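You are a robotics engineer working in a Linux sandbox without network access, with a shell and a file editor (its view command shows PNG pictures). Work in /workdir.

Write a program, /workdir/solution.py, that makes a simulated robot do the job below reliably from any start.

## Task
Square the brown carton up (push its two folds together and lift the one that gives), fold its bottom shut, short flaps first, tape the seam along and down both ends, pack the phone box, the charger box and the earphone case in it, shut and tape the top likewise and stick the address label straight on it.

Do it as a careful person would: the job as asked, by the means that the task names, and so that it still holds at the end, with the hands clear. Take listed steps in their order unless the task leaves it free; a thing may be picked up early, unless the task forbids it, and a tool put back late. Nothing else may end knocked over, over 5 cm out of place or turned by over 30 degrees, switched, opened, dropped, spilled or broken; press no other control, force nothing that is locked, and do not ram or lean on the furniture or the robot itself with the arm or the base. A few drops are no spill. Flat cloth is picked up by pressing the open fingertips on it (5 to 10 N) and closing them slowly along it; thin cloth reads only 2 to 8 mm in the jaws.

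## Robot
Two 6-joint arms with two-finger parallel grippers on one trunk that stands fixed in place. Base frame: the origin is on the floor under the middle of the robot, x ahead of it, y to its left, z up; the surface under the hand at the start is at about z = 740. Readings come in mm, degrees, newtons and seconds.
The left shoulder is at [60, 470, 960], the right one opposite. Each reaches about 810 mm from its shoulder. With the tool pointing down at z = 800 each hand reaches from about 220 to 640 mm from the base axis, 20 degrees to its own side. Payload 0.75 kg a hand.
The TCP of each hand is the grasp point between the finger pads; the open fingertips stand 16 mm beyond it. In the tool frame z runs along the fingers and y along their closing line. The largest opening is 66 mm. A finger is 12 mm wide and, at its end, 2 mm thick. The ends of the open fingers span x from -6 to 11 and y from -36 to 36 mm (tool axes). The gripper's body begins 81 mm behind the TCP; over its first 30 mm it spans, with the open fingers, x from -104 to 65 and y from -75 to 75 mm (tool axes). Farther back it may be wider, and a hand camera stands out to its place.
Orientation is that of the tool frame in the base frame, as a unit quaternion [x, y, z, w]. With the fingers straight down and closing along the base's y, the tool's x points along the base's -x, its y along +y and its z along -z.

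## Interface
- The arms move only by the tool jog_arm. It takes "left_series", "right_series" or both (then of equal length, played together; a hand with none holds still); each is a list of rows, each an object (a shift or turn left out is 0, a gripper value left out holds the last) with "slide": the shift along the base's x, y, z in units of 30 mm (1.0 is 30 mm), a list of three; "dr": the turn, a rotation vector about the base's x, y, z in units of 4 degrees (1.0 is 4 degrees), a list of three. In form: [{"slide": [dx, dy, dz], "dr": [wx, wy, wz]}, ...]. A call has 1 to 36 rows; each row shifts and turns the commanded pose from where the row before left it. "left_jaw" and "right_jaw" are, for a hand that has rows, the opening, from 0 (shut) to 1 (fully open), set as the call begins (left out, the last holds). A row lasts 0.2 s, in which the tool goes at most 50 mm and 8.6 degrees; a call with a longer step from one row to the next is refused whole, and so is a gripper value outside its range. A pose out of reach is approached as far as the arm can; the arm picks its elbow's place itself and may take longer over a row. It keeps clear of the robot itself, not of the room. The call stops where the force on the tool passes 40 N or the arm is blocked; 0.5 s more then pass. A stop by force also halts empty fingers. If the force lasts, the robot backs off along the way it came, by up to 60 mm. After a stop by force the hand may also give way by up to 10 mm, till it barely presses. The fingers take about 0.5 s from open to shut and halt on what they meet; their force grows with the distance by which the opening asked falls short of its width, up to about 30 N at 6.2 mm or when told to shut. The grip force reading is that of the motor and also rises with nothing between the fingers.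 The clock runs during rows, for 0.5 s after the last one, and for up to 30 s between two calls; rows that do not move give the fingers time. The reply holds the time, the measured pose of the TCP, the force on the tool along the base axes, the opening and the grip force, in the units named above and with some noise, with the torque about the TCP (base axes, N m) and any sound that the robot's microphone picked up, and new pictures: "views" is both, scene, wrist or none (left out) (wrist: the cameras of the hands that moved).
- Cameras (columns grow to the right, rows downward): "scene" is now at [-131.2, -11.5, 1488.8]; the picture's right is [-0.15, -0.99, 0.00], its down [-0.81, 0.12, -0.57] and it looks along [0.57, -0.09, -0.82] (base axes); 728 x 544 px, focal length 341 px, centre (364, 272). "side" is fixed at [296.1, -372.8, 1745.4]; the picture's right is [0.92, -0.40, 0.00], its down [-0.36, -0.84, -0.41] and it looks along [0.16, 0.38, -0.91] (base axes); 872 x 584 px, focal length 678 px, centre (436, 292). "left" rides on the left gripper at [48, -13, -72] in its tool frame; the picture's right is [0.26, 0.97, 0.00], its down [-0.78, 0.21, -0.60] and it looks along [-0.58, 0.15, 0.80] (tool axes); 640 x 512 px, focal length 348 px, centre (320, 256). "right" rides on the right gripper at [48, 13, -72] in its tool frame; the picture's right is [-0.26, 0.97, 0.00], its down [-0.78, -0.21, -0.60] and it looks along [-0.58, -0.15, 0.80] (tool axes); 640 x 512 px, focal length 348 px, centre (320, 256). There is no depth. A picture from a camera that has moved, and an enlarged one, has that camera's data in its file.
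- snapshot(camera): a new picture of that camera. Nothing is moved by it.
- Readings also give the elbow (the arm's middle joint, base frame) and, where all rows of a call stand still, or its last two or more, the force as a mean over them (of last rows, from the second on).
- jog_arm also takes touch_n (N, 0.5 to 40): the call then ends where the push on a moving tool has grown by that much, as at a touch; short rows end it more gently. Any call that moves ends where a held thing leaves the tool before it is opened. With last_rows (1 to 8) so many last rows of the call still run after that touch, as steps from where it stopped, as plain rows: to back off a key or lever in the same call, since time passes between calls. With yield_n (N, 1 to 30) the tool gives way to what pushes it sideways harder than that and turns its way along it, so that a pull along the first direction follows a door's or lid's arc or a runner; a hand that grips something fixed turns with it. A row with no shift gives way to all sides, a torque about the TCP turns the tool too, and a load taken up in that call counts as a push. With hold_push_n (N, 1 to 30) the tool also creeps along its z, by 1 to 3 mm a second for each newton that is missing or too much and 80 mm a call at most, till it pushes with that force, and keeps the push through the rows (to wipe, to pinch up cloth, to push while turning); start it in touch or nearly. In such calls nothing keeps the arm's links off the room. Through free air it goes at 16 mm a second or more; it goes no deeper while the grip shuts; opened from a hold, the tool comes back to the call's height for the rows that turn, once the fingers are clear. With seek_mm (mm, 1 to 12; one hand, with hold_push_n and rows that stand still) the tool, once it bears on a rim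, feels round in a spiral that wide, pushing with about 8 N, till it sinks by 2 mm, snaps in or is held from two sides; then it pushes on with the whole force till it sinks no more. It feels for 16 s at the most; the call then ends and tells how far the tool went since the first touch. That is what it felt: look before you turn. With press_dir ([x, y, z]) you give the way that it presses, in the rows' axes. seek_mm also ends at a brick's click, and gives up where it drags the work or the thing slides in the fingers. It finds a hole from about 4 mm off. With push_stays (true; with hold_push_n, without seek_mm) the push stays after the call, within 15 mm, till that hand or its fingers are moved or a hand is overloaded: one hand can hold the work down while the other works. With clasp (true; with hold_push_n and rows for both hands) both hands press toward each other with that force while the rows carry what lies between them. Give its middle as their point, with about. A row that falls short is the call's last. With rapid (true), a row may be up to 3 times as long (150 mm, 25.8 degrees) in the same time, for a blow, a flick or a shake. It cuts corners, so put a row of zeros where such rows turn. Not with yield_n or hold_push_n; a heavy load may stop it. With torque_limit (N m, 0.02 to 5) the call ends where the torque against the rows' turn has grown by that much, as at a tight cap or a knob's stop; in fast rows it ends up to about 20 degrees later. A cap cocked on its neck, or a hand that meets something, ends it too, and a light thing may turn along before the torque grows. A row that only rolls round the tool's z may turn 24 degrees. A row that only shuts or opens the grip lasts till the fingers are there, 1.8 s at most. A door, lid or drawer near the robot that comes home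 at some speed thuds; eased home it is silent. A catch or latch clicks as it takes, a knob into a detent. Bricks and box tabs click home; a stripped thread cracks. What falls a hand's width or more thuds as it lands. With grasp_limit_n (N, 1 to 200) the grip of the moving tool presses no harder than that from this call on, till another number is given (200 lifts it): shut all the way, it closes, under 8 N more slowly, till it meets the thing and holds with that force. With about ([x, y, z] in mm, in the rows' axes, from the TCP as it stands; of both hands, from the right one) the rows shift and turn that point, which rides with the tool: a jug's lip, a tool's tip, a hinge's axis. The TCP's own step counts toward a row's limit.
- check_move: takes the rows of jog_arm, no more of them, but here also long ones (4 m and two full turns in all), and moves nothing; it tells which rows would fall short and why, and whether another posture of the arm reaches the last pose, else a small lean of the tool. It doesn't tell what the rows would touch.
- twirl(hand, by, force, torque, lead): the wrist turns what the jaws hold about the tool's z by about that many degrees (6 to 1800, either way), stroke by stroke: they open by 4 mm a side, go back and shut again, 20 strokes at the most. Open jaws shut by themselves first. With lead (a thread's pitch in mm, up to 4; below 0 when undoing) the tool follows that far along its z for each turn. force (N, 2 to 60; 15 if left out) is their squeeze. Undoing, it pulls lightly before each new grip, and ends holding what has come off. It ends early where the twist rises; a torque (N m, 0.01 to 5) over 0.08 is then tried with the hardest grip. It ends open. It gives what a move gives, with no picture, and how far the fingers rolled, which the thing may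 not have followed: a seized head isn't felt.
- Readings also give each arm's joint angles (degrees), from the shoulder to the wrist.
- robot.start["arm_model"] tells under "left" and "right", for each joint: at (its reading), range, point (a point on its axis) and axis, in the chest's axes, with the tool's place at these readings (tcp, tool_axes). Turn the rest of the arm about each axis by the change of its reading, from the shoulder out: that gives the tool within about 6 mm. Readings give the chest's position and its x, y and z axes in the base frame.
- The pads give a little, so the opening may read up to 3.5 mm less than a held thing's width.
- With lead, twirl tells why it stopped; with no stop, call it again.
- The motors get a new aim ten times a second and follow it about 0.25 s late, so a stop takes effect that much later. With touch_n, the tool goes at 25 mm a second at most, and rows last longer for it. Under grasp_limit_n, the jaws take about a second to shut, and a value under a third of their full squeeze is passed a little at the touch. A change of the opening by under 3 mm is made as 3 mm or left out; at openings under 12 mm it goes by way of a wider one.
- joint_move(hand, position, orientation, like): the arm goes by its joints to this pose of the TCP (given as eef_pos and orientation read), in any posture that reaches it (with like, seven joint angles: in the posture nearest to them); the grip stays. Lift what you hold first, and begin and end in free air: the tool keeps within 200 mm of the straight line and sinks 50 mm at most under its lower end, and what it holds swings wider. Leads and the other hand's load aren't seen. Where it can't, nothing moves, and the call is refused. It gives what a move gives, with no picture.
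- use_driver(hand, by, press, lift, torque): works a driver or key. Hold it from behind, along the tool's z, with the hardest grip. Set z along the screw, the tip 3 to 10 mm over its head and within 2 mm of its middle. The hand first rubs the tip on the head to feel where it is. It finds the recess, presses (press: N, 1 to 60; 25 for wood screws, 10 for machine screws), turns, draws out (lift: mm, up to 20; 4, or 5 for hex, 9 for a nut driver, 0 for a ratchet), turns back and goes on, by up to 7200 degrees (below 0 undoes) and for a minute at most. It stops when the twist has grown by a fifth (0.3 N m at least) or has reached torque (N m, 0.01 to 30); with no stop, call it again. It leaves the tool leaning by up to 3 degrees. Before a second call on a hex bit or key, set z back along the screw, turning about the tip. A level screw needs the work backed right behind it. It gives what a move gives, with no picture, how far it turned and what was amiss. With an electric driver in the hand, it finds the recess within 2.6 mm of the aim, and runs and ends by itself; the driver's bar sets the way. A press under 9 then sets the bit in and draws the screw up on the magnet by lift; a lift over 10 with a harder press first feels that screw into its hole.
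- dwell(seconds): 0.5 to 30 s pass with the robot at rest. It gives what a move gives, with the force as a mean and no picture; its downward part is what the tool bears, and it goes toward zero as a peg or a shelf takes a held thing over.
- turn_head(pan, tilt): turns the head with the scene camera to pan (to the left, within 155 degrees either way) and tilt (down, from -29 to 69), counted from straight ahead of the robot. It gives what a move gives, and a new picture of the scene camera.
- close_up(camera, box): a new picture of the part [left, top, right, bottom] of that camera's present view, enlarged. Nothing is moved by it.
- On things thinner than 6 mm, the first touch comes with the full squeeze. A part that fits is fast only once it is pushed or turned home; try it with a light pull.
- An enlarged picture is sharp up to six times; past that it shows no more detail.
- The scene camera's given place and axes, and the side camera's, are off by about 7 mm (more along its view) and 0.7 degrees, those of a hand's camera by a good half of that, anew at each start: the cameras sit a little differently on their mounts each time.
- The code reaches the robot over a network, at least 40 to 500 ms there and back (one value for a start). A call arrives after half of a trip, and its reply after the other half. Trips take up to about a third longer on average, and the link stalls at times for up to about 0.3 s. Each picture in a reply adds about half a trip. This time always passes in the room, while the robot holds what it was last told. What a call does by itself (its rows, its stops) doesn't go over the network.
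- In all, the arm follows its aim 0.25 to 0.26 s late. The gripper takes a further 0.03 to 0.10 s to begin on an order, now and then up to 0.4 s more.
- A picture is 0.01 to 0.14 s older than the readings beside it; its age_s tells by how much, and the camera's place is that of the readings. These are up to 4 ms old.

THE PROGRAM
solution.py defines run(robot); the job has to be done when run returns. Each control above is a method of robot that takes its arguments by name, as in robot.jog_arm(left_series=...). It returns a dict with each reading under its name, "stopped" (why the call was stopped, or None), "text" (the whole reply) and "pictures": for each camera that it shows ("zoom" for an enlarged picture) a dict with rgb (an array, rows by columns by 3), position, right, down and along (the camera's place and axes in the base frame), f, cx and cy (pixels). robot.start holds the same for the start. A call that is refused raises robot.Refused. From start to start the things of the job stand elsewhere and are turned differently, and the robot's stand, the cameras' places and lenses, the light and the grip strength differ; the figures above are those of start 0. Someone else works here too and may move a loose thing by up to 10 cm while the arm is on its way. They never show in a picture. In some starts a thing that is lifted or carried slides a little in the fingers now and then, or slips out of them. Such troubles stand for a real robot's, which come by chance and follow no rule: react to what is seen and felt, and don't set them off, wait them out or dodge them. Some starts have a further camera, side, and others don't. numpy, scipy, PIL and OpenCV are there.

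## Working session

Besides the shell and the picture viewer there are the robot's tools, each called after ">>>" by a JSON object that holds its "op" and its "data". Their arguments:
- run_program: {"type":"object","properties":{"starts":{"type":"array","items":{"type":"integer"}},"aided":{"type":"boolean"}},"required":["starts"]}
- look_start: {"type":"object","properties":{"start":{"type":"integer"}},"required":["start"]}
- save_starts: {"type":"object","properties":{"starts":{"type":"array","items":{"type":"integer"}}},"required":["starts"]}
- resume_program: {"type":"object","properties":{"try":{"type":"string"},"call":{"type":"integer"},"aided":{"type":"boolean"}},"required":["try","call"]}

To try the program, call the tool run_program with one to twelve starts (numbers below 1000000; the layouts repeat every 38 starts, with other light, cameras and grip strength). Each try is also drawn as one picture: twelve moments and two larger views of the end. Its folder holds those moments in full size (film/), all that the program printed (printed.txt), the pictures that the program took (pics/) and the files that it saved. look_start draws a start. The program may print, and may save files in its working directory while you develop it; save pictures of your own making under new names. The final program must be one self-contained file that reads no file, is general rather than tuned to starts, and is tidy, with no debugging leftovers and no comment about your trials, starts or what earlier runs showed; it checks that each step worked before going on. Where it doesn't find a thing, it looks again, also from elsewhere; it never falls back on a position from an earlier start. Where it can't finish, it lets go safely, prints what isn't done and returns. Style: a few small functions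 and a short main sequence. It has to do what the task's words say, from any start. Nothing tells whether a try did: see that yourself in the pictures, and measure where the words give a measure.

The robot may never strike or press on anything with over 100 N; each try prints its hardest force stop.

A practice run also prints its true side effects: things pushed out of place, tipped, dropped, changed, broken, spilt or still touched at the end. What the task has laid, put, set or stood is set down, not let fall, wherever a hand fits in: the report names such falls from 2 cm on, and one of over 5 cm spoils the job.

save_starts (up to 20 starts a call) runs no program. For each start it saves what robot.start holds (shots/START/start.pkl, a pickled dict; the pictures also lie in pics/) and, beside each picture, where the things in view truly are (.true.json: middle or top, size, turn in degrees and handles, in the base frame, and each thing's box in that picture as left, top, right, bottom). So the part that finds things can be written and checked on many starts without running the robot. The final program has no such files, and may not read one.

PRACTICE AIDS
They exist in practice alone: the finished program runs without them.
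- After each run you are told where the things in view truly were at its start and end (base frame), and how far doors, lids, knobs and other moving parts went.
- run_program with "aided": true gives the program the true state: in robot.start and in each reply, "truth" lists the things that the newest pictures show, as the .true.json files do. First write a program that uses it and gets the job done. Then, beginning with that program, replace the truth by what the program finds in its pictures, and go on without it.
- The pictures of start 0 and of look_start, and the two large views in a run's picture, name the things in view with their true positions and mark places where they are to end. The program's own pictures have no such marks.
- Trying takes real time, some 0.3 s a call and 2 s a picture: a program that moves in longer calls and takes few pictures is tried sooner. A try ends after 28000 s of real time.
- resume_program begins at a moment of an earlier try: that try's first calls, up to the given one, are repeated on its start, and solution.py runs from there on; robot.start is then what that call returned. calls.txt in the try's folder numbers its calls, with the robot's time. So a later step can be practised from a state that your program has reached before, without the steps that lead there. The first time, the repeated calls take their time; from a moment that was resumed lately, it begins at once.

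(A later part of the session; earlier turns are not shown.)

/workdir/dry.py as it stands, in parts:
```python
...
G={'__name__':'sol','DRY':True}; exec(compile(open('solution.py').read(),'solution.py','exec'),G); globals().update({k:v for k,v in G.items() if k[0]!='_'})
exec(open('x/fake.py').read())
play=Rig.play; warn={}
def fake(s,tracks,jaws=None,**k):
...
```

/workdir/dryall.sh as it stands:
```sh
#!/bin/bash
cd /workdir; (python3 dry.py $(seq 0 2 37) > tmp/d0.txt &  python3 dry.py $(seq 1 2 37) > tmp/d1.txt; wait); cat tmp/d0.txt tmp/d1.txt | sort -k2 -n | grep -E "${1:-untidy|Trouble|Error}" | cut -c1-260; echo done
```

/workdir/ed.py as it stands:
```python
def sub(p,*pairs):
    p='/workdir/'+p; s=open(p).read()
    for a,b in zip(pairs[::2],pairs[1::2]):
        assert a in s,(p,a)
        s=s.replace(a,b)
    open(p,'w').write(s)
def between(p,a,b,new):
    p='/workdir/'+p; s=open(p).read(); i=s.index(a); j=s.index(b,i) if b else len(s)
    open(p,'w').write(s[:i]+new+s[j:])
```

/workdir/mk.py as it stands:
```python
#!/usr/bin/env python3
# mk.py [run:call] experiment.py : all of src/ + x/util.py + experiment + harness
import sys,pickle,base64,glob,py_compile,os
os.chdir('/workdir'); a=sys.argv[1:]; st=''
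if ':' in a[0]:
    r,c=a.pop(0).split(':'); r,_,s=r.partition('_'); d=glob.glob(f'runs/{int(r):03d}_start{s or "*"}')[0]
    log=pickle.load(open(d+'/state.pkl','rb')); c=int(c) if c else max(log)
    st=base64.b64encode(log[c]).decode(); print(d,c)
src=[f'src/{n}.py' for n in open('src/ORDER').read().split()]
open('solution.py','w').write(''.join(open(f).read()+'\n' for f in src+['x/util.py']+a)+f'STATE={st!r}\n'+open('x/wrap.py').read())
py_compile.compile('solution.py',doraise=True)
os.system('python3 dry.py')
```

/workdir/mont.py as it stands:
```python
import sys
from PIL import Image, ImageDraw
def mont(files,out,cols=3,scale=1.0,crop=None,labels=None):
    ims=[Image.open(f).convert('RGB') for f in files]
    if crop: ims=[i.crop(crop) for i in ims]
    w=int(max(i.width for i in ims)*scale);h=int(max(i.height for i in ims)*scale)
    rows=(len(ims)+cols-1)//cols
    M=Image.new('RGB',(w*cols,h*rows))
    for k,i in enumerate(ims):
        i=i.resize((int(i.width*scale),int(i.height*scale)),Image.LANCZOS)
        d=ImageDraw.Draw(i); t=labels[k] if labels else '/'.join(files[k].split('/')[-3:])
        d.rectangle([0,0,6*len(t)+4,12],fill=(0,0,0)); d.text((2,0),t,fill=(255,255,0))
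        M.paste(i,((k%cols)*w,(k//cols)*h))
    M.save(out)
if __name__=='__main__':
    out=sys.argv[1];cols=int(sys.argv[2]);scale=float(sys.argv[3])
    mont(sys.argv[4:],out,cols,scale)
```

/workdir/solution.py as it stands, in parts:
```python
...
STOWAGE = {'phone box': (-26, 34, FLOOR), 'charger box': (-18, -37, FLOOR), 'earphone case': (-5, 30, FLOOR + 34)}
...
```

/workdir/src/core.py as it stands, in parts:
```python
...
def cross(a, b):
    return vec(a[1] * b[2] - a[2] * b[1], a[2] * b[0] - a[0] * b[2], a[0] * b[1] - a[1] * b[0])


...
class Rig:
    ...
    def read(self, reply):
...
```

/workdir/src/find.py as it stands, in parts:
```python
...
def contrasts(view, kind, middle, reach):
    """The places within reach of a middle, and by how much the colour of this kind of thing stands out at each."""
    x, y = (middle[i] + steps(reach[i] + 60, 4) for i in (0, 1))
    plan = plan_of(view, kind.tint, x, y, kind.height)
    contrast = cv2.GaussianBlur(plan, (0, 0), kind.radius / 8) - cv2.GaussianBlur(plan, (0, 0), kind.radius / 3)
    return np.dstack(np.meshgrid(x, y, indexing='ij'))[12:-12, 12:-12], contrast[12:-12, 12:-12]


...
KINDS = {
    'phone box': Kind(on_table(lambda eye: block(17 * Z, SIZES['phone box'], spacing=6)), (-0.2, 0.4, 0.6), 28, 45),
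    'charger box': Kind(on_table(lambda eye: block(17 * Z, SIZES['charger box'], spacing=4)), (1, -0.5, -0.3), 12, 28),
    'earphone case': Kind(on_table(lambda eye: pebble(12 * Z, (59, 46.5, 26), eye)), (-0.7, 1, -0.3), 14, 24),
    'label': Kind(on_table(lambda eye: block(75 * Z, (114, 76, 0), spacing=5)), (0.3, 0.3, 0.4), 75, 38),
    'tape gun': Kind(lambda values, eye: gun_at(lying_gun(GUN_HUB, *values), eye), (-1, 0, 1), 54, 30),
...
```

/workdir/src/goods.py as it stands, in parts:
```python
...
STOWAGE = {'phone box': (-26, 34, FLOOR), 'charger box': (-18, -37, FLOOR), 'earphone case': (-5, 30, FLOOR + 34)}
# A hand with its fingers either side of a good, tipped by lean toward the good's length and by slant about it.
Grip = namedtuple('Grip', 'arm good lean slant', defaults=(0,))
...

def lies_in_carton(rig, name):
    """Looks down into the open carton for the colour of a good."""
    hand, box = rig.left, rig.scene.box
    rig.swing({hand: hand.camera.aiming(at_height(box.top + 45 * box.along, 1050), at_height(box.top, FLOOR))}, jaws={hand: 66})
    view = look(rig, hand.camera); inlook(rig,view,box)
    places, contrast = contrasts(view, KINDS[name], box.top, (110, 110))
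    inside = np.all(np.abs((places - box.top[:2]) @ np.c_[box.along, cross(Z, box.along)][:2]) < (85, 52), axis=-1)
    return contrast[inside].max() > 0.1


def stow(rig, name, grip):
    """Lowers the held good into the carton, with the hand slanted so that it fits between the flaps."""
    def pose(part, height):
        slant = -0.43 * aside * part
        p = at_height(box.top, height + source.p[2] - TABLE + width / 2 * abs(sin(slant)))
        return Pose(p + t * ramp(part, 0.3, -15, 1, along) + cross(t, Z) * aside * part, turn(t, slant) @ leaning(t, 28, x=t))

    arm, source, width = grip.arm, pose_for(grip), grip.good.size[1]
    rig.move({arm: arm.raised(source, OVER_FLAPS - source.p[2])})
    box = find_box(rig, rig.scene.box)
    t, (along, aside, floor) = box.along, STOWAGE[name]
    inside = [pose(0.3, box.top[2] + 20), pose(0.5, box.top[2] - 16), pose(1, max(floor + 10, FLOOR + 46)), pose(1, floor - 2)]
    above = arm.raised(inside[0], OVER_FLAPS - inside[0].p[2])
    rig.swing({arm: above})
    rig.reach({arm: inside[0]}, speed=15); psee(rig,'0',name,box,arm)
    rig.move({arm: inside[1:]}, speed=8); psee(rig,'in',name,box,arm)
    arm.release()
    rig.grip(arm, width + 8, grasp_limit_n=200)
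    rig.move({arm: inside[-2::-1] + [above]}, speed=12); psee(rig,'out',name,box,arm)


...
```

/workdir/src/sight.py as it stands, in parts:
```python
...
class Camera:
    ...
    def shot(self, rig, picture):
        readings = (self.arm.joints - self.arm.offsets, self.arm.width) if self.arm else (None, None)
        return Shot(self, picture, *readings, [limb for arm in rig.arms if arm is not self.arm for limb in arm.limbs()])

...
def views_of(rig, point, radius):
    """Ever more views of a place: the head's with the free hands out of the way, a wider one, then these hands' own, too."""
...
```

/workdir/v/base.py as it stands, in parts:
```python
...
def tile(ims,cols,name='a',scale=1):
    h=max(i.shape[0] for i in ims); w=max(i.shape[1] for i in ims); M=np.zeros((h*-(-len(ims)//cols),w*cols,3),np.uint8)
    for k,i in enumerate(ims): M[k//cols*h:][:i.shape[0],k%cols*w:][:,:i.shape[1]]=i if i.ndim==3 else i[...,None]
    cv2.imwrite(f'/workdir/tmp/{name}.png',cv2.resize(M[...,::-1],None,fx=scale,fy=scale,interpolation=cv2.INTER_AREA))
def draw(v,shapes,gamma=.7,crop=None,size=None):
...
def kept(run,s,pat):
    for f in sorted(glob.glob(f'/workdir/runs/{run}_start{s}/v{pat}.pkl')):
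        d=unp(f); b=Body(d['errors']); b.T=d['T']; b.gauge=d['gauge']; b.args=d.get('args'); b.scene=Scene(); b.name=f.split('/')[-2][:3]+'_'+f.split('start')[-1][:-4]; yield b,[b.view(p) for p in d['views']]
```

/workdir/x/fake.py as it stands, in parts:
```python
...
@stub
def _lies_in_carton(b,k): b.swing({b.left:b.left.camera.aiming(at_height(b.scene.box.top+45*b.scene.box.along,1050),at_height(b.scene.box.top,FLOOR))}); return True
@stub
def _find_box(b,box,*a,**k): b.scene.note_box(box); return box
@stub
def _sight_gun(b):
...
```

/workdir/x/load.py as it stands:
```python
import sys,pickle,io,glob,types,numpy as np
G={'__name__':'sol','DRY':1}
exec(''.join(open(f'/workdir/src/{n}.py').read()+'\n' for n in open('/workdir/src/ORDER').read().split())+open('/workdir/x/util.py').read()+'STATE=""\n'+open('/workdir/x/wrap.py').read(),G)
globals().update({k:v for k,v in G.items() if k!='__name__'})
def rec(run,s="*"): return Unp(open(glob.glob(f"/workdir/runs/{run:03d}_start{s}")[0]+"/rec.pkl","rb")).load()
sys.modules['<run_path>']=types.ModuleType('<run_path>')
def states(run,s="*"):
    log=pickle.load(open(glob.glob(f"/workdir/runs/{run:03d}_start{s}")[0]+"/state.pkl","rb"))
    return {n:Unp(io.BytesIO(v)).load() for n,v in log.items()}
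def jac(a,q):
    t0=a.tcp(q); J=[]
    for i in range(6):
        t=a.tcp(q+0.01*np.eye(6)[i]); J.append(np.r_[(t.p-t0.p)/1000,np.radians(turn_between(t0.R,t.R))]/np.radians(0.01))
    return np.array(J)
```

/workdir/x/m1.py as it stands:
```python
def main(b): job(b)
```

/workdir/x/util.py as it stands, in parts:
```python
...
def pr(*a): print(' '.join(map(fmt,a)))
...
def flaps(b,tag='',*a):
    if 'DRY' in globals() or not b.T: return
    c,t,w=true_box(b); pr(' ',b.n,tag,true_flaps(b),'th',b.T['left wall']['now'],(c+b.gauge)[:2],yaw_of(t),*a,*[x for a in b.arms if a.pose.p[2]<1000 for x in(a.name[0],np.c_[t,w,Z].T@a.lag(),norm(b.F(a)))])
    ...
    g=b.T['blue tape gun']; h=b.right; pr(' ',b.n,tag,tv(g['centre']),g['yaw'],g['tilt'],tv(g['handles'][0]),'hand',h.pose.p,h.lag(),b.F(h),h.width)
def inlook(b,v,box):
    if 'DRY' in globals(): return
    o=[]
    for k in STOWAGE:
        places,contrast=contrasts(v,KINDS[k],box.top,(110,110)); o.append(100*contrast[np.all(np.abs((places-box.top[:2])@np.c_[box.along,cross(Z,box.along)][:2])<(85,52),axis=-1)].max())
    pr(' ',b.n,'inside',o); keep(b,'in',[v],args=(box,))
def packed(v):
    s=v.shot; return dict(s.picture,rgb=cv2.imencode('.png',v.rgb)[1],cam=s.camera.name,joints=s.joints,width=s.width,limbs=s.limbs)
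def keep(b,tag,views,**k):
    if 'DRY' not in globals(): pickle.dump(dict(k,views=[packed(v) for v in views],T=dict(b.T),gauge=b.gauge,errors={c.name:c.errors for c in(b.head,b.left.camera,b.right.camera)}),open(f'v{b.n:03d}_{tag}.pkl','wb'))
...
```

```bash
cd /workdir; cat lg.sh z.sh ed.py; df -h . | tail -1
```

```text
#!/bin/bash
# lg.sh run start [from-regex] [to-regex]
f=$(ls -d /workdir/runs/$1_start$2)/log.txt
sed -n "/${3:-.}/,/${4:-NEVER}/p" $f | grep -v "^  [0-9]* \[" | cut -c1-150
#!/bin/bash
# z.sh cols scale [regex] [lastN]: montage of the last run's pictures
cd /workdir; d=${RUN:-$(ls -d runs/* | tail -1)}; rm -f tmp/a.png
f=$(ls $d/pics/*.png 2>/dev/null | grep -E "${3:-zoom}" | grep -v /000_ | tail -n ${4:-100})
[ -z "$f" ] && f=$(ls $d/film/*.png | tail -n 3)
python3 mont.py tmp/a.png $1 $2 $f
def sub(p,*pairs):
    p='/workdir/'+p; s=open(p).read()
    for a,b in zip(pairs[::2],pairs[1::2]):
        assert a in s,(p,a)
        s=s.replace(a,b)
    open(p,'w').write(s)
def between(p,a,b,new):
    p='/workdir/'+p; s=open(p).read(); i=s.index(a); j=s.index(b,i) if b else len(s)
    open(p,'w').write(s[:i]+new+s[j:])
/dev/vda        252G  3.9G   78G   5% /
```

```bash
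cd /workdir; cat > v/ins.py <<'E'
exec(open('/workdir/v/base.py').read())
ims=[]
for s in (4,8):
    for b,vs in kept(125,s,'[34]*_box'):
        box=b.args[0]
        if box.top[2]>850 or max(box.flaps[1::2])>-10 or max(box.flaps[::2])>10: continue
        v=vs[0]; o=[]
        for k in STOWAGE:
            places,contrast=contrasts(v,KINDS[k],box.top,(110,110)); o.append(100*contrast[np.all(np.abs((places-box.top[:2])@np.c_[box.along,cross(Z,box.along)][:2])<(85,52),axis=-1)].max())
        print(b.name,np.round(o)); ims.append(draw(v,[],crop=(box.top-20*Z,170),size=380))
tile(ims[:8],4)
E
python3 v/ins.py
```

```text
125_4/v327_box [22.  6.  1.]
125_4/v351_box [32.  7.  2.]
125_4/v375_box [27. 24.  3.]
125_4/v412_box [24. 25. 20.]
```

View /workdir/tmp/a.png

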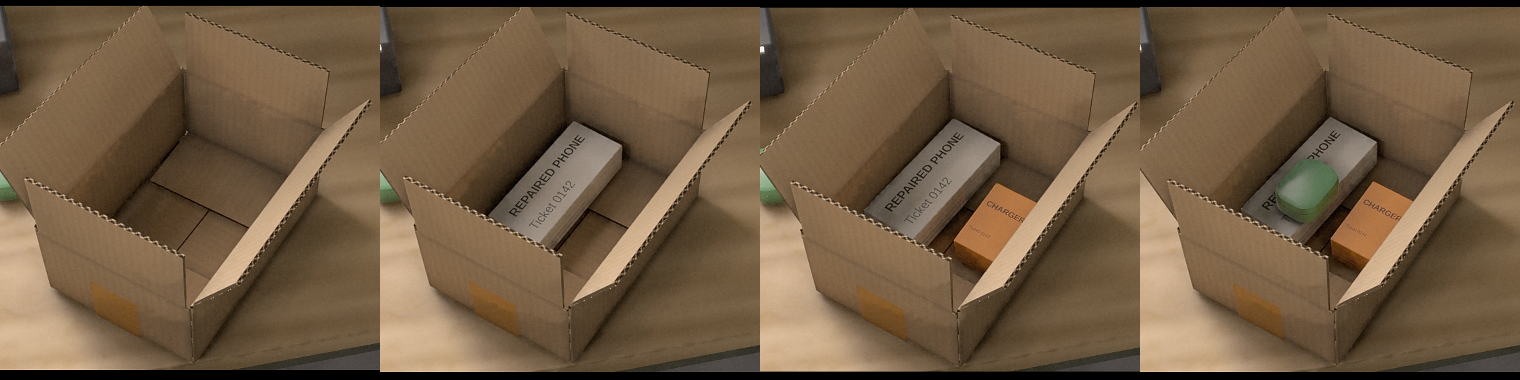

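```bash
cd /workdir; cat > v/ins.py <<'E'
exec(open('/workdir/v/base.py').read())
import os
ims=[]
for d in sorted(glob.glob('/workdir/runs/1[012]?_start*')):
    run,s=d.split('/')[-1].split('_start')
    try:
      for b,vs in kept(run,s,'[2345]*_box'):
        box=b.args[0]
        if box.top[2]>850 or max(box.flaps[1::2])>10 or max(box.flaps[::2])>10: continue
        v=vs[0]; o=[]
        for k in STOWAGE:
            K=KINDS[k]; K=K._replace(tint=np.subtract(K.tint,np.mean(K.tint)))
            places,contrast=contrasts(v,K,box.top,(110,110)); o.append(100*contrast[np.all(np.abs((places-box.top[:2])@np.c_[box.along,cross(Z,box.along)][:2])<(85,52),axis=-1)].max())
        print(b.name,np.round(o,1)); ims.append(draw(v,[],crop=(box.top-20*Z,170),size=380))
    except Exception as e: print(d,e)
tile(ims[:8],4)
E
python3 v/ins.py; ls runs/125_start8/*.pkl | tr '\n' ' '
```

```text
116_0/v292_box [-0.1  5.   0.3]
116_0/v315_box [1.5 3.  0.3]
116_0/v341_box [7.9 5.8 1.8]
116_0/v364_box [ 9.4 25.4  2.6]
116_0/v390_box [14.4 27.1 24.6]
125_35/v483_box [1.2 5.3 1. ]
125_35/v504_box [2.2 6.2 0.6]
125_35/v526_box [ 9.4 10.3  2.2]
125_35/v538_box [ 9.4 10.3  2.2]
125_35/v550_box [ 9.3 10.4  2.3]
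125_4/v302_box [0.3 3.9 1.1]
125_4/v327_box [1.6 4.  0.8]
125_4/v351_box [8.3 7.6 2.2]
125_4/v375_box [ 9.3 21.7  3.2]
125_4/v412_box [13.6 22.5 19.7]
125_8/v516_box [0.4 4.7 0.7]
125_8/v537_box [1.5 5.5 1. ]
125_8/v557_box [9.3 8.  2. ]
125_8/v581_box [10.3 21.4  2.6]
runs/125_start8/rec.pkl runs/125_start8/state.pkl runs/125_start8/v059_cchar.pkl runs/125_start8/v064_cchar.pkl runs/125_start8/v069_cchar.pkl runs/125_start8/v074_cchar.pkl runs/125_start8/v089_cearp.pkl runs/125_start8/v091_cearp.pkl runs/125_start8/v112_cphon.pkl runs/125_start8/v116_cphon.pkl runs/125_start8/v340_tube.pkl runs/125_start8/v357_box.pkl runs/125_start8/v366_box.pkl runs/125_start8/v378_box.pkl runs/125_start8/v394_box.pkl runs/125_start8/v406_box.pkl runs/125_start8/v417_box.pkl runs/125_start8/v427_box.pkl runs/125_start8/v435_box.pkl runs/125_start8/v438_ctape.pkl runs/125_start8/v453_gun.pkl runs/125_start8/v497_box.pkl runs/125_start8/v498_tape.pkl runs/125_start8/v500_tape.pkl runs/125_start8/v503_tape.pkl runs/125_start8/v516_box.pkl runs/125_start8/v537_box.pkl runs/125_start8/v540_cphon.pkl runs/125_start8/v544_cphon.pkl runs/125_start8/v557_box.pkl runs/125_start8/v558_char.pkl runs/125_start8/v560_cchar.pkl runs/125_start8/v563_cchar.pkl runs/125_start8/v581_box.pkl runs/125_start8/v584_cearp.pkl runs/125_start8/v588_cearp.pkl runs/125_start8/v607_box.pkl runs/125_start8/v619_box.pkl runs/125_start8/v630_box.pkl runs/125_start8/v646_box.pkl runs/125_start8/v663_box.pkl runs/125_start8/v676_box.pkl runs/125_start8/v686_box.pkl runs/125_start8/v696_box.pkl runs/125_start8/v699_ctape.pkl runs/125_start8/v714_gun.pkl runs/125_start8/v765_box.pkl runs/125_start8/v766_tape.pkl runs/125_start8/v768_tape.pkl runs/125_start8/v771_tape.pkl runs/125_start8/v776_clabe.pkl runs/125_start8/v830_box.pkl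 
```

```bash
cd /workdir; python3 - <<'E'
from ed import *
between('src/goods.py','def lies_in_carton','def stow','''def lies_in_carton(rig, name):
    """Looks into the open carton for the hue of a good."""
    def stands_out(view):
        places, contrast = contrasts(view, kind._replace(tint=kind.tint - np.mean(kind.tint)), box.top, (110, 110))
        inside = np.all(np.abs((places - box.top[:2]) @ np.c_[box.along, cross(Z, box.along)][:2]) < (85, 52), axis=-1); inlook(rig,name,view,contrast[inside].max())
        return contrast[inside].max()

    box, kind = rig.scene.box, KINDS[name]
    return any(stands_out(views[-1]) > HUES[name] for views in views_of(rig, box.top - 40 * Z, 180))


''')
sub('src/goods.py',"# A hand with its fingers either","HUES = {'phone box': 0.045, 'charger box': 0.145, 'earphone case': 0.09}     # by how much each stands out from the card at least\n# A hand with its fingers either")
between('x/util.py','def inlook','def packed','''def inlook(b,k,v,c):
    if 'DRY' not in globals(): pr(' ',b.n,'inside',k,v.shot.camera.name,c*1000); keep(b,'in',[v],args=(b.scene.box,))
''')
between('x/fake.py','def _lies_in_carton','@stub\ndef _find_box','def _lies_in_carton(b,k): list(views_of(b,b.scene.box.top-40*Z,180)); return True\n')
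E
./mk.py x/m1.py && ./dryall.sh
```

```text
dry 25 ok 390 (r spread_long_flaps 101/36/163) (l views_of 41/95/15)
done
```

```bash
cd /workdir; for d in runs/12[15]_start*; do echo $d $(stat -c %y $d/pics/000_scene.png 2>/dev/null | cut -c12-19) $(ls -t $d/pics/* | tail -1 | xargs stat -c %y | cut -c12-19) $(stat -c %y $d/log.txt | cut -c12-19) $(wc -l < $d/calls.txt); done
```

```text
runs/121_start12 00:00:00 00:00:00 11:26:40 390
runs/121_start19 00:00:00 00:00:00 11:31:10 447
runs/121_start28 00:00:00 00:00:00 11:19:21 238
runs/121_start35 00:00:00 00:00:00 11:15:10 180
runs/121_start4 00:00:00 00:00:00 11:18:58 250
runs/121_start8 00:00:00 00:00:00 11:10:58 142
runs/125_start28 00:00:00 00:00:00 12:39:20 306
runs/125_start35 00:00:00 00:00:00 12:49:42 561
runs/125_start4 00:00:00 00:00:00 12:54:07 623
runs/125_start8 00:00:00 00:00:00 13:02:14 831
```

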